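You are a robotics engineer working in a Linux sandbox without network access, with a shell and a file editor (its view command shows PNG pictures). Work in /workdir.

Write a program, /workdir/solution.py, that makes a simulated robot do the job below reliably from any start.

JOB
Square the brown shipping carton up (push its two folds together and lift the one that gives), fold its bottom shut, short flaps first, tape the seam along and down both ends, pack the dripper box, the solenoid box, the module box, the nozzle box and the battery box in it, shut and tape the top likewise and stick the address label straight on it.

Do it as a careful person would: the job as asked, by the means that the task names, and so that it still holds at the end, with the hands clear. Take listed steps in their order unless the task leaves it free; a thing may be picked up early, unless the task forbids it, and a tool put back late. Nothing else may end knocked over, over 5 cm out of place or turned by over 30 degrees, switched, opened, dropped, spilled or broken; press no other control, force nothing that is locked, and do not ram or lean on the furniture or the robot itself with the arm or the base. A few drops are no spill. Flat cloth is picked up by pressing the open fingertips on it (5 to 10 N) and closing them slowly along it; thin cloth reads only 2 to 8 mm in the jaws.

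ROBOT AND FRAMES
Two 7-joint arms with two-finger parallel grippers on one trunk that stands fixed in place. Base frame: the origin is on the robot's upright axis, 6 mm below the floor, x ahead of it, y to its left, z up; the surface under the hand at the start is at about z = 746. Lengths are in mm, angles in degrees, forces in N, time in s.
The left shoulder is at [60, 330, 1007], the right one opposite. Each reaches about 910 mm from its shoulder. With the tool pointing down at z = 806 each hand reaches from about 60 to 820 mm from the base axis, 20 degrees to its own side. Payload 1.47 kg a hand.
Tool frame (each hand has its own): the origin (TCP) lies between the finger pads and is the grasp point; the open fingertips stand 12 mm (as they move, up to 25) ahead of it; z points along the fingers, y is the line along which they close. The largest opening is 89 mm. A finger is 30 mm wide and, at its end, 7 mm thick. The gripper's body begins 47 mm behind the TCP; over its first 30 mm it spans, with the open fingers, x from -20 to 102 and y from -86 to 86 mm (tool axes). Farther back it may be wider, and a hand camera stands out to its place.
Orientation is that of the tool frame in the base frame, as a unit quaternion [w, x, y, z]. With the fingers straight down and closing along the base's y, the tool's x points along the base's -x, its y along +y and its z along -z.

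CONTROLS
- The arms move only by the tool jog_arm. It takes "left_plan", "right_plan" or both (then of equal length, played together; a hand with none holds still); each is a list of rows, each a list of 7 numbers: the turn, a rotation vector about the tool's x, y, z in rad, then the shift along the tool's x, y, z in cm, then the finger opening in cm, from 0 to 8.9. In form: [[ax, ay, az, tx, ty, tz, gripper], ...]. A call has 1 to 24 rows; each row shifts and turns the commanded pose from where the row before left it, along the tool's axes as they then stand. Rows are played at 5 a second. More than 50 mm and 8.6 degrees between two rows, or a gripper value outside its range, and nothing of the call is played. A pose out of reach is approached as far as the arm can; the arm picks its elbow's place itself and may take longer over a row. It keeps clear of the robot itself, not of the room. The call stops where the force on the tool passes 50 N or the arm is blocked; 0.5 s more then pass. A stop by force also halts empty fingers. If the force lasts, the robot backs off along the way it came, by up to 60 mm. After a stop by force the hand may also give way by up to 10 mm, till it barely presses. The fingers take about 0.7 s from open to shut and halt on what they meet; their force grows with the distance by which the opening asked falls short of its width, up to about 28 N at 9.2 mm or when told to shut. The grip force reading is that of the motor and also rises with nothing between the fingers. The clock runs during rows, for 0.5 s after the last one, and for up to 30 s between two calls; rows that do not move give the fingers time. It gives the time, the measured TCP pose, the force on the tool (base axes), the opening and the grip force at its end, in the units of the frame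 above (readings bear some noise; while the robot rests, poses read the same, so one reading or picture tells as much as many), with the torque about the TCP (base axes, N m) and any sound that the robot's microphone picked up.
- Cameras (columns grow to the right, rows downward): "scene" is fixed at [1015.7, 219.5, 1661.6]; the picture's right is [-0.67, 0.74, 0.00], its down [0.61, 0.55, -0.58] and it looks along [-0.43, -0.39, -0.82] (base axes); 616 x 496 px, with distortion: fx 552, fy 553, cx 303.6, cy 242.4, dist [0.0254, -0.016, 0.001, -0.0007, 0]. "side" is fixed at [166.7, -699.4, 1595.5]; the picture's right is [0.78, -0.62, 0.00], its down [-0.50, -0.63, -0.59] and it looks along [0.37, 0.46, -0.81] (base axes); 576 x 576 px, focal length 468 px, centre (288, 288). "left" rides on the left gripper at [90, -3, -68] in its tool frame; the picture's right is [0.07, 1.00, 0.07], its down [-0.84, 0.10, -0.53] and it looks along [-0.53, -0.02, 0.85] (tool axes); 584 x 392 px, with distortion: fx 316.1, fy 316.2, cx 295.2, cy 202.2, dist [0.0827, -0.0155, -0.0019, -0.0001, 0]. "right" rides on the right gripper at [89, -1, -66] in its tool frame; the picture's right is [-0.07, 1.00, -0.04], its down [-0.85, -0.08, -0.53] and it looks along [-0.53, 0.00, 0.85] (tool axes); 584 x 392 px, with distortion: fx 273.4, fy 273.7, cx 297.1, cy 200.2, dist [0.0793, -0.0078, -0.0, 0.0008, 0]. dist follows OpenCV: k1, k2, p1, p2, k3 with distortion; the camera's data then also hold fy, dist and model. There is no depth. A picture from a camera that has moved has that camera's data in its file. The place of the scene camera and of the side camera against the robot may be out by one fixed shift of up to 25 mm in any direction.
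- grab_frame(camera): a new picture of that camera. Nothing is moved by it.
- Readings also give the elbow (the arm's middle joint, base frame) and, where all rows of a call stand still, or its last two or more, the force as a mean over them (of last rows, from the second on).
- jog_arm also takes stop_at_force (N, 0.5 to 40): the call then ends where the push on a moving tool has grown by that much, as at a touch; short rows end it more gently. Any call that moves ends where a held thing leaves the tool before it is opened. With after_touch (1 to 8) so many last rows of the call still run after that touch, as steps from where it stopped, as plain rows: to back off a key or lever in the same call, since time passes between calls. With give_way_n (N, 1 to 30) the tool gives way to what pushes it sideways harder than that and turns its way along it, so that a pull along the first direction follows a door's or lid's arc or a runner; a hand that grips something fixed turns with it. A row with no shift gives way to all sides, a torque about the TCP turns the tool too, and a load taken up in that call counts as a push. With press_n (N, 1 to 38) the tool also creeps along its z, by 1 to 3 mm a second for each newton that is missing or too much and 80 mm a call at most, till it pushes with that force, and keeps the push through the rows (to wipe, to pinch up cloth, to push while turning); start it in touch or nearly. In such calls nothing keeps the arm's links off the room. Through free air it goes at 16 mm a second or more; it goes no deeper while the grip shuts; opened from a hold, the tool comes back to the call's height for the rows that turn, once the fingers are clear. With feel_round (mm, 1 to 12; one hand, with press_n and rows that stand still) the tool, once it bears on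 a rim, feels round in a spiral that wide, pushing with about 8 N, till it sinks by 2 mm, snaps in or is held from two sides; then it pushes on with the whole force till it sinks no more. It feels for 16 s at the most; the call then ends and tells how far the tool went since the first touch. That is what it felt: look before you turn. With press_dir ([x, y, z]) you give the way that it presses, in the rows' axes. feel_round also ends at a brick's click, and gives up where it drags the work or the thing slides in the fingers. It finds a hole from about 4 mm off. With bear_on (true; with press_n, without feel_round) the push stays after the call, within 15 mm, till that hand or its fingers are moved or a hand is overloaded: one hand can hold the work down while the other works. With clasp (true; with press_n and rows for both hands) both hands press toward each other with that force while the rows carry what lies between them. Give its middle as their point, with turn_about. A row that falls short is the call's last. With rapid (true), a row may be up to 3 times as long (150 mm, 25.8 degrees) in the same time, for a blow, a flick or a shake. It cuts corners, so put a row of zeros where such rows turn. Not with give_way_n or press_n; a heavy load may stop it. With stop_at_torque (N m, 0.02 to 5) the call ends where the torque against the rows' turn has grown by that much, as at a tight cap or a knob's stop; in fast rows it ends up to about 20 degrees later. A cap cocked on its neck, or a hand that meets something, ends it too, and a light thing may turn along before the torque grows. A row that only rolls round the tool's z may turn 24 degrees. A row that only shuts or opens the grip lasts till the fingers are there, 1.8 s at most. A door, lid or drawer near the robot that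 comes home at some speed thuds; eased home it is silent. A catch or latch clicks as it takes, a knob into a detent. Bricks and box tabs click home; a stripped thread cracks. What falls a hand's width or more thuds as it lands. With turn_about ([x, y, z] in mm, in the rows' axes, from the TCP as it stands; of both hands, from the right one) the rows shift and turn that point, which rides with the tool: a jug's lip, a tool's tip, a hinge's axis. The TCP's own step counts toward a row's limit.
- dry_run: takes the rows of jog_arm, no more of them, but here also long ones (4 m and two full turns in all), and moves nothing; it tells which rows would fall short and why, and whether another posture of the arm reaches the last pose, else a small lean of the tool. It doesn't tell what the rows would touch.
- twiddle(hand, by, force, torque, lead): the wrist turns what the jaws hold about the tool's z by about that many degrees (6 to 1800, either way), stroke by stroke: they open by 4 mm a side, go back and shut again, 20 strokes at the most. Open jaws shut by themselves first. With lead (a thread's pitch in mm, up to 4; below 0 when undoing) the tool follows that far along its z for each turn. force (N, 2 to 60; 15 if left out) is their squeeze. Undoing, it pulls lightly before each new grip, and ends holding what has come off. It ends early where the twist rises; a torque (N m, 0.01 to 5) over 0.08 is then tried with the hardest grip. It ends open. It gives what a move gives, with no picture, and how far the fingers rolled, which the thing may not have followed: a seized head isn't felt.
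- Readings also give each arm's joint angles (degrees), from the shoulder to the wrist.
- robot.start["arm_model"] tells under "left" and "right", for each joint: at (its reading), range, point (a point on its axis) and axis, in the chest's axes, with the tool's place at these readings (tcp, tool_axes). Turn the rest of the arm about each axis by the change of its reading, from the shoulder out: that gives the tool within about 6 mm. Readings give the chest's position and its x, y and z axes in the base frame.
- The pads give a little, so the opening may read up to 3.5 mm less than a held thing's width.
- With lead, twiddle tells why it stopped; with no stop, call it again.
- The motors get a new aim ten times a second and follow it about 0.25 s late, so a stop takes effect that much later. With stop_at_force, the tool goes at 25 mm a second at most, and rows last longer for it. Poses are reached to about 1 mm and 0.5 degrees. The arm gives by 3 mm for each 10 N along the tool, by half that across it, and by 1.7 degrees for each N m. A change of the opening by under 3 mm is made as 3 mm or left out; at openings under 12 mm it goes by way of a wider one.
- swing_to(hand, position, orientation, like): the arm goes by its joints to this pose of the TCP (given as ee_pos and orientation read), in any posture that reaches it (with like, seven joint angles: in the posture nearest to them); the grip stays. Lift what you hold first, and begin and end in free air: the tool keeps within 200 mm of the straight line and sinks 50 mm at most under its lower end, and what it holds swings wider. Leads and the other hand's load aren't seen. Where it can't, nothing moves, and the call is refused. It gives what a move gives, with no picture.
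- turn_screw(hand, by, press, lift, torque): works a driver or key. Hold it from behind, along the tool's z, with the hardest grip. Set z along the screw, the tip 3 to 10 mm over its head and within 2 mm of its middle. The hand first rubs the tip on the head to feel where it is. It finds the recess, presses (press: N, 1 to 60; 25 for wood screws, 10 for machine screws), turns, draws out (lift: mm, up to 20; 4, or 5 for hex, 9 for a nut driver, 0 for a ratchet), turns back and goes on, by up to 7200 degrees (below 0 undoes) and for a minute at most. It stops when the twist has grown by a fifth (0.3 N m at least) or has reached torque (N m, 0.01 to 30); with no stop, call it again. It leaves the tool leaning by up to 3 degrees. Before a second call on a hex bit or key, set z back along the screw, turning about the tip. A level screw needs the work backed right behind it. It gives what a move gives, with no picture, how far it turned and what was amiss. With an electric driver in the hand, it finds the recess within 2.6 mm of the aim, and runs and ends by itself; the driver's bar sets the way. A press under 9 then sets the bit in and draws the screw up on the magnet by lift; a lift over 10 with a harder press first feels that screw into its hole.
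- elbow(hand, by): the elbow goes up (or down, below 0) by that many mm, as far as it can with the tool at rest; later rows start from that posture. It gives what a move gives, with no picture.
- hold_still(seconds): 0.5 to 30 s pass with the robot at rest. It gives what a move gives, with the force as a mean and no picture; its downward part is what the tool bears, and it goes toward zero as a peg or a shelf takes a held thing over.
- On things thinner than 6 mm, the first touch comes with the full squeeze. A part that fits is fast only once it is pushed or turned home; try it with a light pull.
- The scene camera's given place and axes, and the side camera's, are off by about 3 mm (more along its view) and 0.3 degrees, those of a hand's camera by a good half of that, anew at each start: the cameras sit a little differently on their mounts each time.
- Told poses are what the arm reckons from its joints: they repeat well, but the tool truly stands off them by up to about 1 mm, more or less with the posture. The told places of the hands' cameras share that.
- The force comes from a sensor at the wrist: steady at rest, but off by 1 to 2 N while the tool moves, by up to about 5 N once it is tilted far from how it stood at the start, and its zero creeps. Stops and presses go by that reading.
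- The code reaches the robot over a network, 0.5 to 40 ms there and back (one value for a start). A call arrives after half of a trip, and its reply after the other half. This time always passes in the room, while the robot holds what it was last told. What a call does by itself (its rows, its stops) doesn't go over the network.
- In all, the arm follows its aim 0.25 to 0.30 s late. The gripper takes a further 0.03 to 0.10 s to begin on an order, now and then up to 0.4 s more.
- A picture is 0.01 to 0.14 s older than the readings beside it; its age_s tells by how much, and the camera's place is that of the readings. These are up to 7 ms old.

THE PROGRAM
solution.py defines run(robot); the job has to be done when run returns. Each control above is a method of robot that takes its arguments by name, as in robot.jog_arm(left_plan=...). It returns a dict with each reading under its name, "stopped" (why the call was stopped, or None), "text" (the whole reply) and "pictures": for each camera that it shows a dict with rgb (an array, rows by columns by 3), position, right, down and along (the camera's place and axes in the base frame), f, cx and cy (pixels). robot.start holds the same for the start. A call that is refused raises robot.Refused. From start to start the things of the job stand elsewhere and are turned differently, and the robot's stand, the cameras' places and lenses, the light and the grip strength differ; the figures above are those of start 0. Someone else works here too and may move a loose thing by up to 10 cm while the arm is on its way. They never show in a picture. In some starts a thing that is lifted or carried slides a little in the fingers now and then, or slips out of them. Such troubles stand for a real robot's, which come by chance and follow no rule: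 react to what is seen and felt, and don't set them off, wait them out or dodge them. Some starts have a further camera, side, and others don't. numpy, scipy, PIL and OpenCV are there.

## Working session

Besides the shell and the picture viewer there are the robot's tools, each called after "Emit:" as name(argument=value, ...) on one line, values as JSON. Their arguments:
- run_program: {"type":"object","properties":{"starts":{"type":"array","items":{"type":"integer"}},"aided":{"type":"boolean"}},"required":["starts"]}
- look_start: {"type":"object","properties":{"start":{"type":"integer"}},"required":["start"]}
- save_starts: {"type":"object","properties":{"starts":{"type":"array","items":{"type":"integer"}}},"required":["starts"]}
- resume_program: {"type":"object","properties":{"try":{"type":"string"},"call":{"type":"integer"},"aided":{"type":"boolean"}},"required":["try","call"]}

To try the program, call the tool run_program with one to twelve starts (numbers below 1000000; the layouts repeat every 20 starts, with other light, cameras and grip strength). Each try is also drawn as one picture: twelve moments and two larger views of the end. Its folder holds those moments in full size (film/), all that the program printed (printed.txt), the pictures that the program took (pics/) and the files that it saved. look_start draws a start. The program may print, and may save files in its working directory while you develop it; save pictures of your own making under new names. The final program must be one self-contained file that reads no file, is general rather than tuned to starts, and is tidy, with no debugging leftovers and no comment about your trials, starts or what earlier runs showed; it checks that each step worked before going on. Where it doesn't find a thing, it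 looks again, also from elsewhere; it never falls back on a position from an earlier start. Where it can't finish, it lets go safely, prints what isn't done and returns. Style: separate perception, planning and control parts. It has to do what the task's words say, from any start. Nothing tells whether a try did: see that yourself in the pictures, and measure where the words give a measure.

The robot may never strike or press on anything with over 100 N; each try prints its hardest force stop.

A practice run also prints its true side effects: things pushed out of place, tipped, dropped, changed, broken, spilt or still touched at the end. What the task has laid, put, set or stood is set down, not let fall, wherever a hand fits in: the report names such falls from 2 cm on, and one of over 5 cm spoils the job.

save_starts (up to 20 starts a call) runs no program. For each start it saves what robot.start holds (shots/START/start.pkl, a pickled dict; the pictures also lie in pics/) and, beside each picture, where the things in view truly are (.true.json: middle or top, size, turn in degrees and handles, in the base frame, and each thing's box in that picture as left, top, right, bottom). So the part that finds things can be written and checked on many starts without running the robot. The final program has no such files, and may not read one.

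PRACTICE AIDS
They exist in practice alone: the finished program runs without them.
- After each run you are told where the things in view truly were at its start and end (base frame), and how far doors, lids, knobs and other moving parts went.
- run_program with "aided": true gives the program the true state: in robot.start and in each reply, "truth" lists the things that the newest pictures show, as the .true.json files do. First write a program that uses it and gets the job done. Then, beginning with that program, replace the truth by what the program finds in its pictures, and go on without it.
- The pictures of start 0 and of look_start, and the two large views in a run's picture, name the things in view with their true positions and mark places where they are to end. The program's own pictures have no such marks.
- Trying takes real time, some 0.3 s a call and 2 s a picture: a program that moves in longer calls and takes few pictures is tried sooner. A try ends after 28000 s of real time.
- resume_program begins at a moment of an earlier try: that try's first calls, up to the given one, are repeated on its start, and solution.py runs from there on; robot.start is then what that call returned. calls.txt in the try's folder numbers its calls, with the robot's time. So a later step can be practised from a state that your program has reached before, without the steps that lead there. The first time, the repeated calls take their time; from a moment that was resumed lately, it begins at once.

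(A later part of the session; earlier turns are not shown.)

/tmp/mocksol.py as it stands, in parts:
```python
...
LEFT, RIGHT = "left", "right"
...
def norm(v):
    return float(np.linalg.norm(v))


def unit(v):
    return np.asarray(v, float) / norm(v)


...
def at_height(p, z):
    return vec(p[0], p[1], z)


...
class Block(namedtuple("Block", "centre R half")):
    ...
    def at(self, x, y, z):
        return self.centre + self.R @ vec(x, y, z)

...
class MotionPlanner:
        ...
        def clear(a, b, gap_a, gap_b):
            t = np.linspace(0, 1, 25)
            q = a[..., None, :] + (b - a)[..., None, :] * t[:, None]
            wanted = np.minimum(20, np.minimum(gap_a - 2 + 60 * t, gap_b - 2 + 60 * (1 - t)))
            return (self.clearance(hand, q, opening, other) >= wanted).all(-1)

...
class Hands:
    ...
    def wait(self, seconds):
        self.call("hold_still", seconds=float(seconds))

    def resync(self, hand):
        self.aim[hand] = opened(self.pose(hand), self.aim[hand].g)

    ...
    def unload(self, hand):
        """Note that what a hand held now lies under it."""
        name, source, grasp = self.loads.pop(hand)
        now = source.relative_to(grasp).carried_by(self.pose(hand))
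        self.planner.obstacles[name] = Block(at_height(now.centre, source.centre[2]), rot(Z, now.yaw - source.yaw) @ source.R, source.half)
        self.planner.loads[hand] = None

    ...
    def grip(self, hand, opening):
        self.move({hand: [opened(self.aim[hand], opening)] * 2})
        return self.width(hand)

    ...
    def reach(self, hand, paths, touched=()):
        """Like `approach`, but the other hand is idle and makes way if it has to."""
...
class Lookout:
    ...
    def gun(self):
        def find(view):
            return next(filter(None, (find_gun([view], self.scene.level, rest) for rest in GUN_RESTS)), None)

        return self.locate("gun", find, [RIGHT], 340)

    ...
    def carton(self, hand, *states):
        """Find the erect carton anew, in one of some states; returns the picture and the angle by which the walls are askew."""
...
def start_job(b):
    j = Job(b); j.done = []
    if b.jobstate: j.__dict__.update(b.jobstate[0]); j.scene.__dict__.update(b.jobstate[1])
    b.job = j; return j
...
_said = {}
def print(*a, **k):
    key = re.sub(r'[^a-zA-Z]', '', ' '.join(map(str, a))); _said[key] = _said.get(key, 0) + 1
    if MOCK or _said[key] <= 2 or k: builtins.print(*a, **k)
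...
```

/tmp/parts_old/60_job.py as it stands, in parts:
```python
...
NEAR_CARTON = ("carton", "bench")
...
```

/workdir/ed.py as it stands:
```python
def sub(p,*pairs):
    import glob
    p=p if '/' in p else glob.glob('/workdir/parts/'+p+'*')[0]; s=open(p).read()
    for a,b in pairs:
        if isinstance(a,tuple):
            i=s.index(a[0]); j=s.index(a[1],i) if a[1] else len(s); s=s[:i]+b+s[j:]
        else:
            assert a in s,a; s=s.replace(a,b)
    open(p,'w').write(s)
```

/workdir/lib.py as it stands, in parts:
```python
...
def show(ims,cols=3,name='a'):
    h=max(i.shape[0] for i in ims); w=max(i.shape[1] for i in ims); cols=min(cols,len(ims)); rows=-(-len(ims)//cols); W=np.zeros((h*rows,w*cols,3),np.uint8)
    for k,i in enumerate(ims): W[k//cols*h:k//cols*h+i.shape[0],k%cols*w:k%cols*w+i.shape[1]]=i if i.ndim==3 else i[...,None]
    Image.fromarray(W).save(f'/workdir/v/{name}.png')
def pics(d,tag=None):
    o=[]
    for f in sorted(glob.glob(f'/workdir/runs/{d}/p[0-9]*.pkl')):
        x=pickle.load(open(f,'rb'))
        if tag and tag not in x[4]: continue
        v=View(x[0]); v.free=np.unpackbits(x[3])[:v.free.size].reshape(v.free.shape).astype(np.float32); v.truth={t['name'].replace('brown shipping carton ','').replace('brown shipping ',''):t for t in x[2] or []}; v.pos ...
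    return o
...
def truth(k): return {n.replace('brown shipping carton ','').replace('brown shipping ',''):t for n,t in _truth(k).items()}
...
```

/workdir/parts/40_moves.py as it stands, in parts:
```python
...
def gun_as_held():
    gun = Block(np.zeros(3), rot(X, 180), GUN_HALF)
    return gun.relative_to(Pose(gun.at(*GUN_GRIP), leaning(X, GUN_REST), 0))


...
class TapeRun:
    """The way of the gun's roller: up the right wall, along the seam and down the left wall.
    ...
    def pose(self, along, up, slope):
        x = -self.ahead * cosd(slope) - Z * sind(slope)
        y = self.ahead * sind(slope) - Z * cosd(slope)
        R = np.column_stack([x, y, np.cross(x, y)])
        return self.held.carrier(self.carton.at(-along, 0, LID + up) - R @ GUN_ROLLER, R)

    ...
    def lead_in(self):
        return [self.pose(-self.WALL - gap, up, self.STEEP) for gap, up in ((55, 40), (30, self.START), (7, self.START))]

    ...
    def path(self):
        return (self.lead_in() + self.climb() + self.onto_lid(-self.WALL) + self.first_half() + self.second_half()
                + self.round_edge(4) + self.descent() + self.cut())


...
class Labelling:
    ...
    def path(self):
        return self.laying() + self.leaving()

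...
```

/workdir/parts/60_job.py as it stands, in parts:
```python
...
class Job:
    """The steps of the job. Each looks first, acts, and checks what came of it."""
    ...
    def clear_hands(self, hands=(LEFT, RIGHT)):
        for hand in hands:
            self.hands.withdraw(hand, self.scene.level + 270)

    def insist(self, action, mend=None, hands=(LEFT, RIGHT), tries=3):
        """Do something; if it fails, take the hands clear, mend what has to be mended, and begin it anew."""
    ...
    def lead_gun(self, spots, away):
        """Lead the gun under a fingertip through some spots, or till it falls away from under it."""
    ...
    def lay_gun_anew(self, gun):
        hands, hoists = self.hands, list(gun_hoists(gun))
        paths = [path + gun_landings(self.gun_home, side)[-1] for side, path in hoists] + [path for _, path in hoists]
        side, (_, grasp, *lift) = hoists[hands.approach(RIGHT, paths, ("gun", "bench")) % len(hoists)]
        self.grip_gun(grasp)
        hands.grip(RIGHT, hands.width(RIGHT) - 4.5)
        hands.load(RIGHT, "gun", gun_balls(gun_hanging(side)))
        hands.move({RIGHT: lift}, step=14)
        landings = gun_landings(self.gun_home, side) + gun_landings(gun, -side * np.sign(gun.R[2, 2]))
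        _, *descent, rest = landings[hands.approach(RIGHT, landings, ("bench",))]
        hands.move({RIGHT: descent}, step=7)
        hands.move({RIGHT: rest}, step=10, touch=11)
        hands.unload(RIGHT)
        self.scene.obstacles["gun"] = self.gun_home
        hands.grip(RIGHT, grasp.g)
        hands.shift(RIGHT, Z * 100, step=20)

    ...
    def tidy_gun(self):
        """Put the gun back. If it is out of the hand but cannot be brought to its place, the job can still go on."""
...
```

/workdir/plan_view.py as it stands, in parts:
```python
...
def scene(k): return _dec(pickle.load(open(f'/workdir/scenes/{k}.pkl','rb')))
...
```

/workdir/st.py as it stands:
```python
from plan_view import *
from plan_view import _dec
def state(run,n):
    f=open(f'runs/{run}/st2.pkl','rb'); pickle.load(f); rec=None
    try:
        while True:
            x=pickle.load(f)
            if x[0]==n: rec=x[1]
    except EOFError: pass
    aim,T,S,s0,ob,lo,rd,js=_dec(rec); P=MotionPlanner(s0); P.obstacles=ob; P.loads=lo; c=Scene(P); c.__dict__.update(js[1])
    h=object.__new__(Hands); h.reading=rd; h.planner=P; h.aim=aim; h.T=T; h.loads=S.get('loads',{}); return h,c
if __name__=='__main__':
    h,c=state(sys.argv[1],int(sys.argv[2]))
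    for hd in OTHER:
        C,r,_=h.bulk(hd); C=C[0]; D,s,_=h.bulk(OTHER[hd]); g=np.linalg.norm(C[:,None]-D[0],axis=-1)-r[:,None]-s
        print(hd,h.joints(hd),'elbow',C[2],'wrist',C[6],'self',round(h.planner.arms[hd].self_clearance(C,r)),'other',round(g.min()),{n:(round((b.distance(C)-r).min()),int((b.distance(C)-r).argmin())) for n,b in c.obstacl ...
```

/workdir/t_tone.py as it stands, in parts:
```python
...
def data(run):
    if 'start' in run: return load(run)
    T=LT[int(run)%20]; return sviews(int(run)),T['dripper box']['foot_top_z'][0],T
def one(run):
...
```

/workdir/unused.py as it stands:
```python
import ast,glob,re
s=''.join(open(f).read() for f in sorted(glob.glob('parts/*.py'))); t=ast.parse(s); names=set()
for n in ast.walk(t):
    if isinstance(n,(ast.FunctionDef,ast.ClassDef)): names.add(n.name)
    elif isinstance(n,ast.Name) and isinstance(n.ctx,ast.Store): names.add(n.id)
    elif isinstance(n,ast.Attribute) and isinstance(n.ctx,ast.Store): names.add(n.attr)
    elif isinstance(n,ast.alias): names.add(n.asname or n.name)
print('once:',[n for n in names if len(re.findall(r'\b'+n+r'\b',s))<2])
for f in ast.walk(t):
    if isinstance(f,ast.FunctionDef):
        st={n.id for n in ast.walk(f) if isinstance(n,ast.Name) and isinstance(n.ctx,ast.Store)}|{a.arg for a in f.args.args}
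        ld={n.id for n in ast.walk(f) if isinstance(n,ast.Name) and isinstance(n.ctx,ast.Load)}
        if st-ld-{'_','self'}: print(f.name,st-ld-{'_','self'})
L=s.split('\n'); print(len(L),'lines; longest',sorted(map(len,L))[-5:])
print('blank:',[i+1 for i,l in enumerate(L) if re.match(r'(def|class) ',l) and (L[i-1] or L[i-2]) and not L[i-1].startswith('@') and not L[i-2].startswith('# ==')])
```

Emit:
resume_program(try="091_start435", call=325, aided=true)

```text
start 435: the program ran to its end; ended at 557 s after 22 calls; force stops 0; side effects: pk gun is still touched; picture: runs/092_start435/film.png
truly, at the start (base frame, mm): brown shipping carton middle [447.0, -174.0, 738.0], turned 2.0 degrees; dripper box middle [413.0, 84.0, 757.0], turned 156.0 degrees; brown shipping carton inside top [448.0, -214.0, 830.0], turned 2.0 degrees; solenoid box middle [473.0, 228.0, 759.0], turned -168.0 degrees; module box middle [511.0, 67.0, 754.0], turned 76.0 degrees; nozzle box middle [583.0, 127.0, 752.0], turned -28.0 degrees; battery box middle [586.0, 27.0, 748.0], turned -177.0 degrees; address label middle [720.0, 68.0, 812.0], turned -116.0 degrees; brown shipping carton left bottom flap middle [430.0, -262.0, 745.0], turned to 0.0 degrees (shut 90.0, open 0.0); brown shipping carton left wall middle [427.0, -175.0, 745.0], turned to 2.0 degrees (shut 90.0, open 0.0); brown shipping carton front bottom flap middle [450.0, -266.0, 738.0], turned to 0.0 degrees (shut 90.0, open 0.0); brown shipping carton left top flap middle [423.0, -88.0, 745.0], turned to 0.0 degrees (shut 90.0, open 0.0); brown shipping carton front top flap middle [443.0, -83.0, 738.0], turned to 0.0 degrees (shut 90.0, open 0.0); brown shipping carton back bottom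 flap middle [630.0, -259.0, 748.0], turned to 0.0 degrees (shut 90.0, open 0.0); brown shipping carton back wall middle [626.0, -168.0, 748.0], turned to 178.0 degrees (shut 90.0, open 0.0); brown shipping carton back top flap middle [623.0, -77.0, 748.0], turned to 0.0 degrees (shut 90.0, open 0.0)
truly, at the end (base frame, mm): brown shipping carton middle [391.0, -182.0, 873.0], turned -81.0 degrees; dripper box middle [413.0, 84.0, 757.0], turned 156.0 degrees; brown shipping carton inside top [482.0, -168.0, 912.0], turned -81.0 degrees; solenoid box middle [473.0, 228.0, 759.0], turned -168.0 degrees; module box middle [511.0, 67.0, 754.0], turned 76.0 degrees; nozzle box middle [583.0, 127.0, 752.0], turned -28.0 degrees; battery box middle [586.0, 27.0, 748.0], turned -177.0 degrees; address label middle [720.0, 68.0, 812.0], turned -116.0 degrees; red tape gun middle [356.0, -549.0, 764.0], turned -33.0 degrees; brown shipping carton right top flap middle [499.0, -278.0, 785.0], turned to 0.1 degrees (shut 90.0, open 0.0); brown shipping carton right wall middle [499.0, -278.0, 873.0], turned to 90.2 degrees (shut 90.0, open 0.0); brown shipping carton front top flap middle [391.0, -182.0, 782.0], turned to -0.0 degrees (shut 90.0, open 0.0); brown shipping carton right bottom flap middle [492.0, -233.0, 915.0], turned to 90.0 degrees (shut 90.0, open 0.0); brown shipping carton front bottom flap middle [437.0, -175.0, 918.0], turned to 90.2 degrees (shut 90.0, open 0.0); brown shipping carton back bottom flap middle [528.0, -160.0, 918.0], turned to 90.3 degrees (shut 90.0, open 0.0); brown shipping carton back top flap middle [572.0, -153.0, 782.0], turned to 1.6 degrees (shut 90.0, open 0.0)
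truly, parts that move: brown shipping carton left bottom flap turns from 90 (shut) to 0 (open) degrees: 0 at the start, 0 to 117.5 on the way, 90 at the end; brown shipping carton left wall turns from 90 (shut) to 0 (open) degrees: 2 at the start, 2 to 135 on the way, 90.2 at the end; brown shipping carton front bottom flap turns from 90 (shut) to 0 (open) degrees: 0 at the start, 0 to 90.3 on the way, 90.2 at the end; brown shipping carton left top flap turns from 90 (shut) to 0 (open) degrees: 0 at the start, 0 to 0.3 on the way, 0.1 at the end; brown shipping carton front top flap turns from 90 (shut) to 0 (open) degrees: 0 at the start, 0 to 1.3 on the way, -0 at the end; brown shipping carton back bottom flap turns from 90 (shut) to 0 (open) degrees: 0 at the start, -0.9 to 90.3 on the way, 90.3 at the end; brown shipping carton back wall turns from 90 (shut) to 0 (open) degrees: 178 at the start, 45 to 178 on the way, 89.8 at the end; brown shipping carton back top flap turns from 90 (shut) to 0 (open) degrees: 0 at the start, 0 to 2.1 on the way, 1.6 at the end
17.3:21.8/28.1 0:21.8/27.7 17.6:21.8/17.3 0:21.8/27.7 18.5:21.8/14.6 0:21.8/27.2 19.5:21.8/12.3
40:39.6/0.1 20:21.8/7.9 16.3:21.8/27.4
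40:39.6/0.0 17.3:21.8/21.9
40:39.6/0.1 18.3:21.8/17.1
40:39.6/0.1 0:21.8/28.2 26:25.5/0.1 17.3:21.8/21.8
0:21.8/27.9 14:21.8/27.8 17.3:21.8/27.9 20.4:21.8/5.7
#347 end, real 27s cpu 1s
```

```bash
cd /workdir && sed -i 's/hands.grip(RIGHT, hands.width(RIGHT) - 4.5)/hands.grip(RIGHT, hands.width(RIGHT) - 3.2)/' parts/60_job.py && cat > parts_dev/x12.py <<'E'
class Drop(Exception): pass
_main = main
def main(b):
    if not b.jobstate: _main(b); j = b.job
    else: j = start_job(b)
    rng = np.random.default_rng(int(abs(j.scene.carton.centre[0]) * 100) + b.n); P = builtins.print; orig = b.call; _rg = j.right_gun; log = []
    def right_gun(gun): log.append(f'({gun.centre[0]:.0f},{gun.centre[1]:.0f},y{gun.yaw:.0f},{gun.R[2, 2]:.0f})'); _rg(gun)
    Job.right_gun = lambda s, g: right_gun(g)
    if b.jobstate: b.grip(RIGHT, 50); j.clear_hands(); j.tidy_gun(); P('first', *log, j.gun_home)
    for k in range(7):
        if j.gun_home: return
        j.insist(j.take_gun); left = [rng.integers(0, 6)]; home = j.gun_home; log.clear(); _said.clear()
        _said.update({k: 9 for k in ('tryingagainthetapegunisnotbackinitsplace', 'heardthud')})
        def call(control, **a):
            r = orig(control, **a); left[0] -= 'right_plan' in a or a.get('hand') == RIGHT
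            if left[0] < 0: raise Drop
            return r
        b.call = call
        with contextlib.suppress(Drop, Failed): b.reach(RIGHT, [TapeRun(j.scene.carton, gun_as_held()).lead_in()], NEAR_CARTON)
        del b.call; b.resync(RIGHT); at = b.pose(RIGHT).p; n = b.n
        if RIGHT in b.loads: b.unload(RIGHT)
        b.grip(RIGHT, 60); b.wait(1); j.clear_hands(); j.tidy_gun(); t = b.T.get('red tape gun', {})
        P(f'DROP #{n}-{b.n} at', at.round(), *log, 'off', round(norm(home.centre[:2] - t.get('centre', [0, 0])[:2])), t.get('tilt'))
E
./b x12 091_start435 325
```

```text
(no output)
```

Emit:
resume_program(try="091_start435", call=325, aided=true)

```text
start 435: the program ran to its end; ended at 974 s after 274 calls; force stops 0; side effects: none; picture: runs/093_start435/film.png
truly, at the start (base frame, mm): brown shipping carton middle [447.0, -174.0, 738.0], turned 2.0 degrees; dripper box middle [413.0, 84.0, 757.0], turned 156.0 degrees; brown shipping carton inside top [448.0, -214.0, 830.0], turned 2.0 degrees; solenoid box middle [473.0, 228.0, 759.0], turned -168.0 degrees; module box middle [511.0, 67.0, 754.0], turned 76.0 degrees; nozzle box middle [583.0, 127.0, 752.0], turned -28.0 degrees; battery box middle [586.0, 27.0, 748.0], turned -177.0 degrees; address label middle [720.0, 68.0, 812.0], turned -116.0 degrees; brown shipping carton left bottom flap middle [430.0, -262.0, 745.0], turned to 0.0 degrees (shut 90.0, open 0.0); brown shipping carton left wall middle [427.0, -175.0, 745.0], turned to 2.0 degrees (shut 90.0, open 0.0); brown shipping carton front bottom flap middle [450.0, -266.0, 738.0], turned to 0.0 degrees (shut 90.0, open 0.0); brown shipping carton left top flap middle [423.0, -88.0, 745.0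], turned to 0.0 degrees (shut 90.0, open 0.0); brown shipping carton front top flap middle [443.0, -83.0, 738.0], turned to 0.0 degrees (shut 90.0, open 0.0); brown shipping carton back bottom flap middle [630.0, -259.0, 748.0], turned to 0.0 degrees (shut 90.0, open 0.0); brown shipping carton back wall middle [626.0, -168.0, 748.0], turned to 178.0 degrees (shut 90.0, open 0.0); brown shipping carton back top flap middle [623.0, -77.0, 748.0], turned to 0.0 degrees (shut 90.0, open 0.0)
truly, at the end (base frame, mm): brown shipping carton middle [378.0, -116.0, 873.0], turned -82.0 degrees; dripper box middle [413.0, 84.0, 757.0], turned 156.0 degrees; brown shipping carton inside top [469.0, -103.0, 912.0], turned -82.0 degrees; solenoid box middle [473.0, 228.0, 759.0], turned -168.0 degrees; module box middle [511.0, 67.0, 754.0], turned 76.0 degrees; nozzle box middle [583.0, 127.0, 752.0], turned -28.0 degrees; battery box middle [586.0, 27.0, 748.0], turned -177.0 degrees; address label middle [720.0, 68.0, 812.0], turned -116.0 degrees; brown shipping carton right wall middle [485.0, -213.0, 873.0], turned to 90.2 degrees (shut 90.0, open 0.0); brown shipping carton right bottom flap middle [478.0, -168.0, 915.0], turned to 90.0 degrees (shut 90.0, open 0.0); brown shipping carton front bottom flap middle [423.0, -109.0, 918.0], turned to 90.2 degrees (shut 90.0, open 0.0); brown shipping carton right top flap middle [485.0, -212.0, 785.0], turned to 1.5 degrees (shut 90.0, open 0.0); red tape gun middle [445.0, -388.0, 765.0], turned -85.0 degrees; brown shipping carton back bottom flap middle [514.0, -96.0, 918.0], turned to 90.3 degrees (shut 90.0, open 0.0); brown shipping carton back wall middle [560.0, -89.0, 873.0], turned to 89.8 degrees (shut 90.0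, open 0.0); brown shipping carton front top flap middle [378.0, -116.0, 782.0], turned to -0.0 degrees (shut 90.0, open 0.0)
truly, parts that move: brown shipping carton left bottom flap turns from 90 (shut) to 0 (open) degrees: 0 at the start, 0 to 0 on the way, 0 at the end; brown shipping carton left wall turns from 90 (shut) to 0 (open) degrees: 2 at the start, 2 to 2 on the way, 2 at the end; brown shipping carton front bottom flap turns from 90 (shut) to 0 (open) degrees: 0 at the start, 0 to 90.2 on the way, 90.2 at the end; brown shipping carton left top flap turns from 90 (shut) to 0 (open) degrees: 0 at the start, 0 to 0 on the way, 0 at the end; brown shipping carton front top flap turns from 90 (shut) to 0 (open) degrees: 0 at the start, 0 to 0 on the way, -0 at the end; brown shipping carton back bottom flap turns from 90 (shut) to 0 (open) degrees: 0 at the start, 0 to 90.3 on the way, 90.3 at the end; brown shipping carton back wall turns from 90 (shut) to 0 (open) degrees: 178 at the start, 89.8 to 178 on the way, 89.8 at the end; brown shipping carton back top flap turns from 90 (shut) to 0 (open) degrees: 0 at the start, 0 to 1.6 on the way, 1.5 at the end
trying again: the tape gun is not back in its place
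first (356,-549,y-34,1) None
DROP #379-414 at [ 516. -363. 1165.] off 5 0
DROP #424-456 at [ 515. -362. 1164.] off 4 0
#487 {'right hand out of reach, approached as far as the arm can': 'row 6 (row 6: the arm is stretched; short by 8.0 mm and 0.0 degrees)'}
DROP #468-500 at [ 514. -363. 1165.] off 3 0
#531 REFUSED swing_to it found no way there; nothing moved
DROP #511-559 at [ 484. -429. 1076.] (541,-583,y127,1) off 2 0
#579 NOWAY right approach_gun take_gun 3 now [ 11.  14.   6.  98. 155. -76. -66.] 12.0
#579 NOWAY right lay_gun_anew right_gun 36 now [ 11.  14.   6.  98. 155. -76. -66.] 12.0
trying again: the right arm finds no clear way
#585 NOWAY right approach_gun take_gun 3 now [ 11.  15.   6.  98. 155. -77. -66.] 12.0
#585 NOWAY right lay_gun_anew right_gun 36 now [ 11.  15.   6.  98. 155. -77. -66.] 12.0
trying again: the right arm finds no clear way
not done: put the tape gun back (the right arm finds no clear way)
DROP #569-599 at [ 500. -450.  938.] (444,-387,y-84,-1) (443,-386,y-84,-1) (444,-387,y-84,-1) (443,-387,y-84,-1) off 146 0
#599 end, real 427s cpu 25s
```

```bash
cd /workdir; for f in runs/0[5-9]*/trace.txt; do grep -H "right hand): the held thing left" $f | grep -E "gun|lay_tape|roll|put_on_bench|put_back|set_down|_run_mod" | sed -E 's/runs\///; s/\/trace.txt:/ /; s/ F\[.*//' ; done; ls runs/0[5-9]*/trace.txt | wc -l
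```

```text
062_start47 #365 t679 jog_a take_gun.shift | r [ 510.4 -522.8  886. ]
062_start63 #130 t240 jog_a take_gun.shift | r [ 627.9 -490.8  882.2]
066_start73 #426 t737 swing put_on_bench.reach | r [ 648.2 -404.3  924. ]
067_start73 #439 t766 jog_a turn_gun_over.move | r [ 570.1 -460.6 1067.1]
069_start75 #182 t320 swing put_on_bench.reach | r [ 383.1 -483.3  876.6]
069_start78 #175 t324 swing put_on_bench.reach | r [ 488.8 -494.4 1111.5]
069_start78 #475 t873 jog_a present_gun._approach | r [ 433.7 -546.3 1032.4]
073_start75 #421 t741 jog_a lay_gun_anew.move | r [ 355.1 -425.   895.9]
076_start61 #129 t274 swing present_gun._approach | r [ 344.1 -668.2  881.8]
076_start96 #410 t782 swing present_gun._approach | r [ 668.4 -493.8  963.9]
078_start68 #158 t277 jog_a put_on_bench.reach | r [ 425.7 -660.1  885.6]
078_start68 #177 t307 jog_a lay_gun_anew.move | r [ 484.1 -632.7 1024.7]
088_start409 #236 t398 jog_a set_down.move | r [ 414.4 -622.6  833.3]
091_start433 #267 t459 swing _run_module_as_main | r [ 630.5 -428.4  890.6]
091_start434 #322 t528 jog_a take_gun.shift | r [ 364.8 -650.6  886.9]
091_start434 #385 t614 jog_a take_gun.shift | r [ 471.4 -714.8  888.8]
82
```

```bash
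cd /workdir && tail -2 runs/093_start435/calls.txt; cat > /tmp/e.py <<'E'
import sys; sys.path.insert(0,'/workdir')
from ed import sub
sub('60',('''            self.lead_gun([(gun.at(20, 5, 0) + Z * 28 - unit(away) * nearer, Z) for nearer in (0, norm(away) - 585)], away)
        else:
            self.lay_gun_anew(gun)
''','''            self.lead_gun(gun_sliding(gun, unit(away) * 585 - away), away)
        else:
            try:
                self.lay_gun_anew(gun)
            except NoWay:
                if RIGHT in self.hands.loads:
                    raise
                self.lead_gun(gun_sliding(gun, at_height(self.gun_home.centre - gun.centre, 0)), away)
'''),('''    def right_gun(self, gun):
''','''    def right_gun(self, gun):
        """Tip a standing gun over, draw a far one nearer, and lay any other down anew; if there is no room for that, slide it home."""
'''))
sub('40',('''def gun_hoists(gun):''','''def gun_sliding(gun, by):
    return [(gun.at(20, 5, 0) + Z * 28 + by * part, Z) for part in (0, 0.5, 1)]


def gun_hoists(gun):'''))
E
python3 /tmp/e.py; ./b x12 093_start435 579
```

```text
597 972.8 s jog_arm
598 973.6 s jog_arm
```

Emit:
resume_program(try="093_start435", call=579, aided=true)

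```text
start 435: the program ran to its end; ended at 1155 s after 147 calls; force stops 0; side effects: none; picture: runs/094_start435/film.png
truly, at the start (base frame, mm): brown shipping carton middle [447.0, -174.0, 738.0], turned 2.0 degrees; dripper box middle [413.0, 84.0, 757.0], turned 156.0 degrees; brown shipping carton inside top [448.0, -214.0, 830.0], turned 2.0 degrees; solenoid box middle [473.0, 228.0, 759.0], turned -168.0 degrees; module box middle [511.0, 67.0, 754.0], turned 76.0 degrees; nozzle box middle [583.0, 127.0, 752.0], turned -28.0 degrees; battery box middle [586.0, 27.0, 748.0], turned -177.0 degrees; address label middle [720.0, 68.0, 812.0], turned -116.0 degrees; brown shipping carton left bottom flap middle [430.0, -262.0, 745.0], turned to 0.0 degrees (shut 90.0, open 0.0); brown shipping carton left wall middle [427.0, -175.0, 745.0], turned to 2.0 degrees (shut 90.0, open 0.0); brown shipping carton front bottom flap middle [450.0, -266.0, 738.0], turned to 0.0 degrees (shut 90.0, open 0.0); brown shipping carton left top flap middle [423.0, -88.0, 745.0], turned to 0.0 degrees (shut 90.0, open 0.0); brown shipping carton front top flap middle [443.0, -83.0, 738.0], turned to 0.0 degrees (shut 90.0, open 0.0); brown shipping carton back bottom flap middle [630.0, -259.0, 748.0], turned to 0.0 degrees (shut 90.0, open 0.0); brown shipping carton back wall middle [626.0, -168.0, 748.0], turned to 178.0 degrees (shut 90.0, open 0.0); brown shipping carton back top flap middle [623.0, -77.0, 748.0], turned to 0.0 degrees (shut 90.0, open 0.0)
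truly, at the end (base frame, mm): brown shipping carton middle [385.0, -146.0, 873.0], turned -81.0 degrees; dripper box middle [413.0, 84.0, 757.0], turned 156.0 degrees; brown shipping carton inside top [476.0, -132.0, 912.0], turned -81.0 degrees; solenoid box middle [473.0, 228.0, 759.0], turned -168.0 degrees; module box middle [511.0, 67.0, 754.0], turned 76.0 degrees; nozzle box middle [583.0, 127.0, 752.0], turned -28.0 degrees; battery box middle [586.0, 27.0, 748.0], turned -177.0 degrees; address label middle [720.0, 68.0, 812.0], turned -116.0 degrees; red tape gun middle [534.0, -383.0, 823.0], turned 89.0 degrees; brown shipping carton right wall middle [494.0, -242.0, 873.0], turned to 90.2 degrees (shut 90.0, open 0.0); brown shipping carton right bottom flap middle [486.0, -197.0, 915.0], turned to 90.0 degrees (shut 90.0, open 0.0); brown shipping carton right top flap middle [493.0, -241.0, 785.0], turned to 1.1 degrees (shut 90.0, open 0.0); brown shipping carton front bottom flap middle [431.0, -139.0, 918.0], turned to 90.2 degrees (shut 90.0, open 0.0); brown shipping carton back bottom flap middle [522.0, -124.0, 918.0], turned to 90.3 degrees (shut 90.0, open 0.0); brown shipping carton back wall middle [567.0, -117.0, 873.0], turned to 89.8 degrees (shut 90.0, open 0.0); brown shipping carton left wall middle [459.0, -21.0, 873.0], turned to 90.2 degrees (shut 90.0, open 0.0)
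truly, parts that move: brown shipping carton left bottom flap turns from 90 (shut) to 0 (open) degrees: 0 at the start, 0 to 0 on the way, 0 at the end; brown shipping carton left wall turns from 90 (shut) to 0 (open) degrees: 2 at the start, 2 to 90.2 on the way, 90.2 at the end; brown shipping carton front bottom flap turns from 90 (shut) to 0 (open) degrees: 0 at the start, 0 to 90.2 on the way, 90.2 at the end; brown shipping carton left top flap turns from 90 (shut) to 0 (open) degrees: 0 at the start, 0 to 0 on the way, 0 at the end; brown shipping carton front top flap turns from 90 (shut) to 0 (open) degrees: 0 at the start, 0 to 0 on the way, -0 at the end; brown shipping carton back bottom flap turns from 90 (shut) to 0 (open) degrees: 0 at the start, 0 to 90.3 on the way, 90.3 at the end; brown shipping carton back wall turns from 90 (shut) to 0 (open) degrees: 178 at the start, 89.8 to 178 on the way, 89.8 at the end; brown shipping carton back top flap turns from 90 (shut) to 0 (open) degrees: 0 at the start, 0 to 1.6 on the way, 1.5 at the end
#588 NOWAY right approach_gun take_gun 3 now [  3.  26.   4.  81. 154. -78. -77.] 12.0
trying again: the tape gun is not back in its place
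first (507,-452,y-66,-1) None
trying again: the right hand finds nothing firm to press on
trying again: the right hand finds nothing firm to press on
  gun [inf inf inf]
trying again: the tape gun is not seen between the fingers
  gun [inf inf inf]
not done: put the tape gun back (the fingers have missed the tape gun)
DROP #637-726 at [ 515. -363. 1165.] (534,-367,y89,0) (535,-354,y95,0) off 182 90
#726 end, real 201s cpu 11s
```

```bash
cd /workdir; ./tr 094_435 637 726 | grep -v "pic right\|picture" | cut -c1-130 | head -50; cat > /tmp/x.py <<'E'
import sys; sys.path.insert(0,'/workdir')
from st import *
o=[]
for v in pics('094_start435'):
    n=int(v.file.split('/p')[-1][:4])
    if 637<n<715:
        t=v.truth.get('red tape gun'); print(n,t and (t['centre'],t['yaw'],t['tilt'],t['foot_top_z'],t['handles']))
        im=v.rgb.copy(); cv2.putText(im,str(n),(5,15),0,.5,(255,255,255)); o.append(cv2.resize(im,None,fx=.6,fy=.6))
show(o,4)
E
python3 /tmp/x.py
```

```text
#637 t1051 swing _run_module_as_main | r [ 514.9 -363.4 1164.7] F[ 0.2 -1.5 -3.4] w21.8 
#638 t1052 _run_module_as_main | r [ 514.5 -363.2 1164.6] F[-0.1 -1.5 0.7] w59.6 {'heard': 'thud'}
#639 t1054 hold_ _run_module_as_main 
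#640 t1054 clear_hands.withdraw | l [ 410.7 329.8 1112.5] F[ 0.2 -0.1 -0.2] w88.8 
#641 t1055 clear_hands.withdraw | r [ 514.4 -363.2 1165.7] F[-0.1 -1.3 0.6] w59.6 
#649 t1065 swing lead_gun._approach | r [ 388.3 -369.3 913.3] F[ 0.5 -0.2 -0.8] w88.8 
#650 t1066 swing lead_gun._approach | r [ 520.8 -330.8 935. ] F[ 0.5 -0.5 0.2] w88.8 
#651 t1067 lead_gun._approach | r [ 518.8 -331.3 933.7] F[ 0.2 -0.7 0.1] w0.0 
#652 t1069 lead_gun.move | r [ 518.4 -331.1 879.2] F[ 0. -1. 0.1] w0.0 
#653 t1070 lead_gun.bear | r [ 518. -331. 875.8] F[ 0. -0.5 0.3] w0.0 
#654 t1070 lead_gun.bear | r [ 518.4 -331. 873.2] F[ 0.2 -0.7 0.3] w0.0 
#655 t1071 lead_gun.bear | r [ 518.4 -331. 869.8] F[ 0.2 -0.8 0.1] w0.0 
#656 t1072 lead_gun.bear | r [ 518.6 -331. 866.8] F[ 0.1 -0.6 0.1] w0.0 
#657 t1073 lead_gun.bear | r [ 518.9 -331.1 864.3] F[ 0.3 -0.6 0.3] w0.0 
#658 t1073 lead_gun.bear | r [ 519.6 -331.2 862.3] F[ 0.4 -1.1 2.4] w0.0 
#659 t1074 clear_hands.withdraw | l [ 410.7 329.7 1113.7] F[0.2 0.1 0. ] w88.8 
#660 t1076 clear_hands.withdraw | r [ 518.8 -330.6 1005.7] F[ 0.1 -0.7 0.1] w0.0 
#668 t1085 swing lead_gun._approach | r [ 435.5 -285.6 974.6] F[ 1. -0.5 -0.4] w88.8 
#669 t1086 swing lead_gun._approach | r [ 457.8 -310.6 991.2] F[ 0.7 -0.5 -0.7] w88.8 
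#670 t1088 swing lead_gun._approach | r [ 478.1 -345.2 1003.8] F[ 0.4 -0.4 -0.9] w88.8 
#671 t1090 swing lead_gun._approach | r [ 494.1 -387.6 1011.4] F[ 0.8 -0.1 -0.6] w88.8 
#672 t1091 swing lead_gun._approach | r [ 526.8 -318.8 933.4] F[0.1 0.1 0.1] w88.8 
#673 t1092 lead_gun._approach | r [ 527.4 -320.9 933.7] F[0.1 0. 0. ] w0.0 
#674 t1094 lead_gun.move | r [ 528. -320.7 879.2] F[ 0.2 -0.1 0. ] w0.0 
#675 t1095 lead_gun.bear | r [ 527.6 -320.8 875.8] F[ 0.3 0. -0.3] w0.0 
#676 t1095 lead_gun.bear | r [ 527.7 -320.6 872.8] F[ 0.3 0.1 -0.1] w0.0 
#677 t1096 lead_gun.bear | r [ 527.8 -320.6 869.6] F[0.1 0. 0.1] w0.0 
#678 t1097 lead_gun.bear | r [ 528. -320.5 866.7] F[0. 0. 0.] w0.0 
#679 t1098 lead_gun.bear | r [ 527.9 -320.5 863.6] F[ 0.1 -0.1 0. ] w0.0 
#680 t1098 lead_gun.bear | r [ 527.4 -320.9 860.3] F[ 0.3 0. -0.1] w0.0 
#681 t1099 clear_hands.withdraw | l [ 410.8 329.7 1114.5] F[0.3 0.1 0. ] w88.8 
#682 t1101 clear_hands.withdraw | r [ 527.8 -320.8 1006.2] F[ 0.4 0.1 -0.6] w0.0 
#701 t1118 approach_gun._approach | r [ 537.1 -520. 874.7] F[-1.3 -0.8 2.3] w55.9 
#702 t1123 grip_gun.move | r [ 536.7 -519.4 765.2] F[-1.2 -0.6 2.3] w55.9 
#704 t1124 clear_hands.withdraw | l [ 410.8 329.6 1115.6] F[ 0.2 0. -0.1] w88.8 
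#705 t1128 clear_hands.withdraw | r [ 538.2 -518.9 1006.3] F[-1.1 -0.9 1.9] w55.9 
#719 t1142 approach_gun._approach | r [ 539.9 -518.9 875.9] F[-1.2 -0.6 2.2] w55.9 
#720 t1143 approach_gun._approach | r [ 537. -521.6 874.8] F[-1.4 -0.6 2.2] w55.9 
#721 t1148 grip_gun.move | r [ 536.7 -520.4 765. ] F[-1.3 -0.6 2.2] w55.9 
#723 t1150 grip_gun.grip | r [ 536.8 -520.4 765.4] F[-1.2 -0.5 2.1] w0.0 
#724 t1151 grip_gun.grip | r [ 536.8 -520.5 765.4] F[-1.2 -0.5 2.2] w55.9 
#725 t1152 clear_hands.withdraw | l [ 410.5 329.7 1116.7] F[ 0.1 -0.1 0.1] w88.8 
#726 t1155 clear_hands.withdraw | r [ 537.3 -521. 1005.9] F[-1.3 -0.6 2. ] w55.9 
643 ([534.0, -383.0, 823.0], 89.0, 90, [667.0, 979.0], [[533.0, -432.0, 905.0]])
646 ([534.0, -383.0, 823.0], 89.0, 90, [667.0, 979.0], [[533.0, -432.0, 905.0]])
648 ([534.0, -383.0, 823.0], 89.0, 90, [667.0, 979.0], [[533.0, -432.0, 905.0]])
662 ([534.0, -383.0, 823.0], 89.0, 90, [667.0, 979.0], [[533.0, -432.0, 905.0]])
665 ([534.0, -383.0, 823.0], 89.0, 90, [667.0, 979.0], [[533.0, -432.0, 905.0]])
667 ([534.0, -383.0, 823.0], 89.0, 90, [667.0, 979.0], [[533.0, -432.0, 905.0]])
685 ([534.0, -383.0, 823.0], 89.0, 90, [667.0, 979.0], [[533.0, -432.0, 905.0]])
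688 ([534.0, -383.0, 823.0], 89.0, 90, [667.0, 979.0], [[533.0, -432.0, 905.0]])
690 ([534.0, -383.0, 823.0], 89.0, 90, [667.0, 979.0], [[533.0, -432.0, 905.0]])
693 ([534.0, -383.0, 823.0], 89.0, 90, [667.0, 979.0], [[533.0, -432.0, 905.0]])
696 ([534.0, -383.0, 823.0], 89.0, 90, [667.0, 979.0], [[533.0, -432.0, 905.0]])
698 ([534.0, -383.0, 823.0], 89.0, 90, [667.0, 979.0], [[533.0, -432.0, 905.0]])
700 ([534.0, -383.0, 823.0], 89.0, 90, [667.0, 979.0], [[533.0, -432.0, 905.0]])
703 ([534.0, -383.0, 823.0], 89.0, 90, [667.0, 979.0], [[533.0, -432.0, 905.0]])
707 ([534.0, -383.0, 823.0], 89.0, 90, [667.0, 979.0], [[533.0, -432.0, 905.0]])
709 ([534.0, -383.0, 823.0], 89.0, 90, [667.0, 979.0], [[533.0, -432.0, 905.0]])
711 ([534.0, -383.0, 823.0], 89.0, 90, [667.0, 979.0], [[533.0, -432.0, 905.0]])
713 ([534.0, -383.0, 823.0], 89.0, 90, [667.0, 979.0], [[533.0, -432.0, 905.0]])
```

View /workdir/v/a.png

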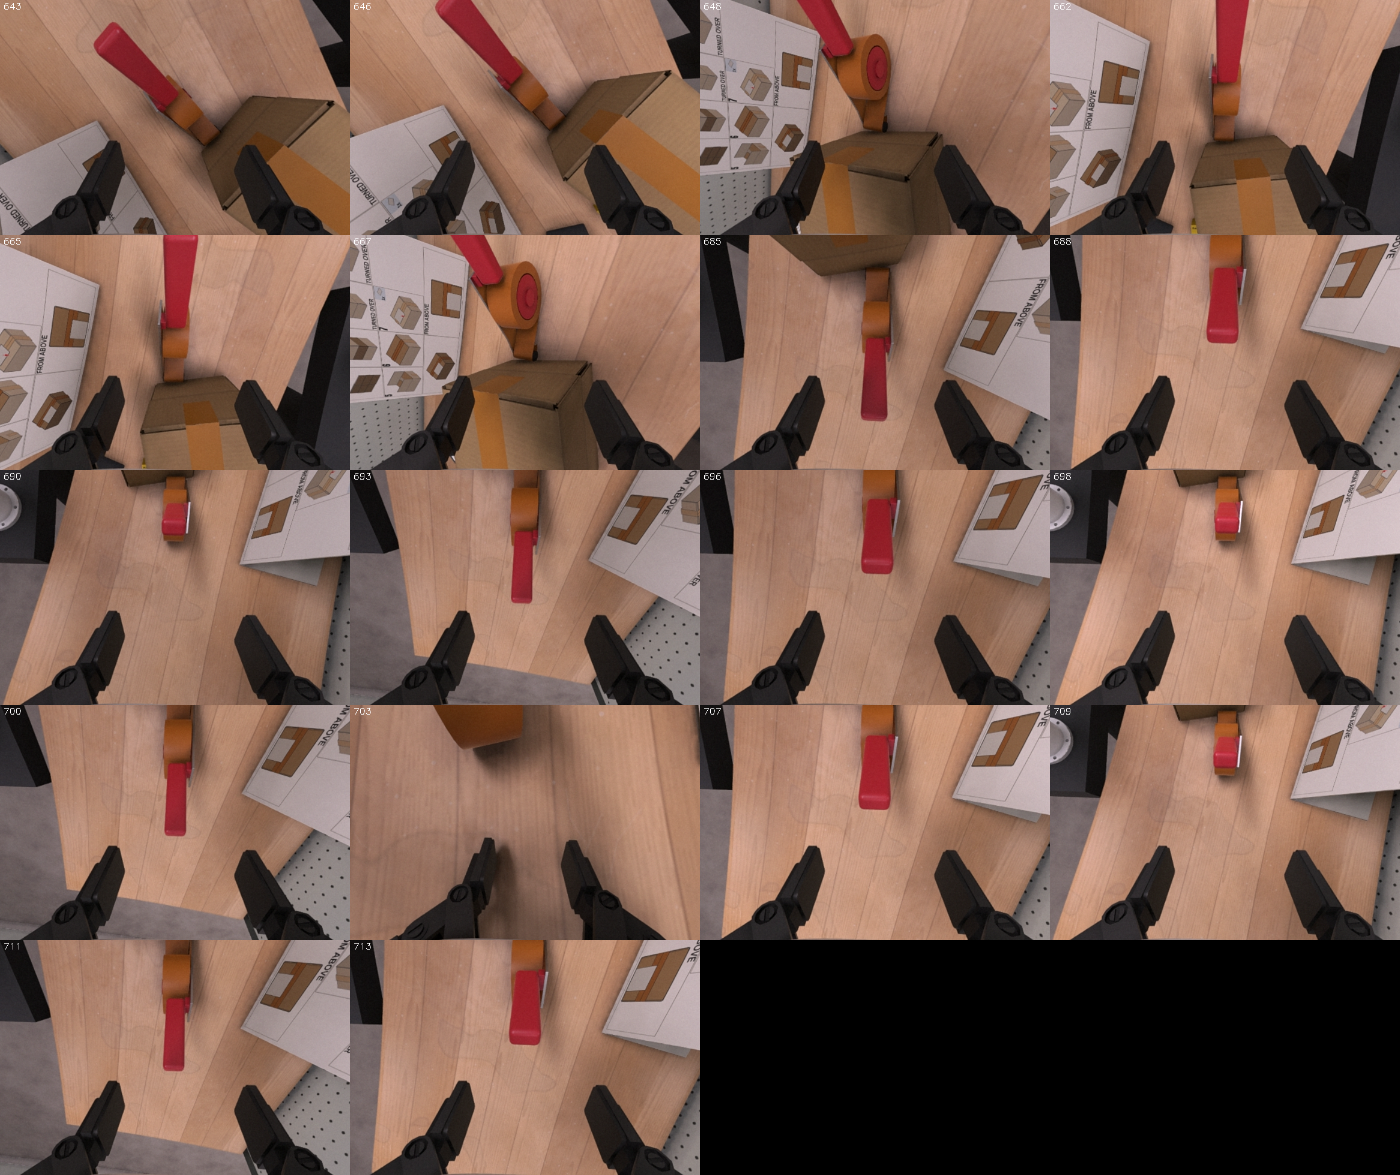

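```bash
cd /workdir && python3 unused.py; cat parts/*.py > solution.py; cp solution.py final_v5.py; wc solution.py; diff final_v4.py final_v5.py
```

```text
once: []
2578 lines; longest [136, 136, 139, 139, 145]
blank: []
  2577  15088 126180 solution.py
1224c1224,1228
<     return [(foot + rot(axis, angle) @ (hub_side * 17 + Z * (GUN_AXLE + 55)), rot(axis, angle) @ Z) for angle in sweep(0, 38)]
---
>     return [(foot + rot(axis, angle) @ (hub_side * 22 + Z * (GUN_AXLE + 55)), rot(axis, angle) @ Z) for angle in sweep(0, 44, 4)]
> 
> 
> def gun_sliding(gun, by):
>     return [(gun.at(20, 5, 0) + Z * 28 + by * part, Z) for part in (0, 0.5, 1)]
2312a2317
>         """Lead the gun under a fingertip through some spots, or till it falls away from under it."""
2314c2319
<         path = paths[hands.approach(RIGHT, paths, ("gun",))][1:]
---
>         _, *path, clear = paths[hands.approach(RIGHT, paths, ("gun",))]
2317c2322,2325
<         self.press_along({RIGHT: path}, 6, 18, 6)
---
>         hands.bear(RIGHT, -Z, 7, self.unloaded[RIGHT], 18)
>         with contextlib.suppress(Failed):
>             self.roll_along(path, force=7)
>         hands.move({RIGHT: clear})
2324c2332
<         hands.grip(RIGHT, hands.width(RIGHT) - 4.5)
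---
>         hands.grip(RIGHT, hands.width(RIGHT) - 3.2)
2336a2345
>         """Tip a standing gun over, draw a far one nearer, and lay any other down anew; if there is no room for that, slide it home."""
2341c2350
<             self.lead_gun([(gun.at(20, 5, 0) + Z * 28 - unit(away) * nearer, Z) for nearer in (0, norm(away) - 585)], away)
---
>             self.lead_gun(gun_sliding(gun, unit(away) * 585 - away), away)
2343c2352,2357
<             self.lay_gun_anew(gun)
---
>             try:
>                 self.lay_gun_anew(gun)
>             except NoWay:
>                 if RIGHT in self.hands.loads:
>                     raise
>                 self.lead_gun(gun_sliding(gun, at_height(self.gun_home.centre - gun.centre, 0)), away)
2411c2425
<         """Lead the gun's roller along the board. The tape takes only under a firm push, so that is mended before each stretch."""
---
>         """Lead the right hand along a path under a firm push, which is mended before each stretch."""
2448c2462
<         self.insist(self.lay_tape, self.hold_shut_again)
---
>         self.insist(self.lay_tape, self.hold_shut_again, tries=4)
```

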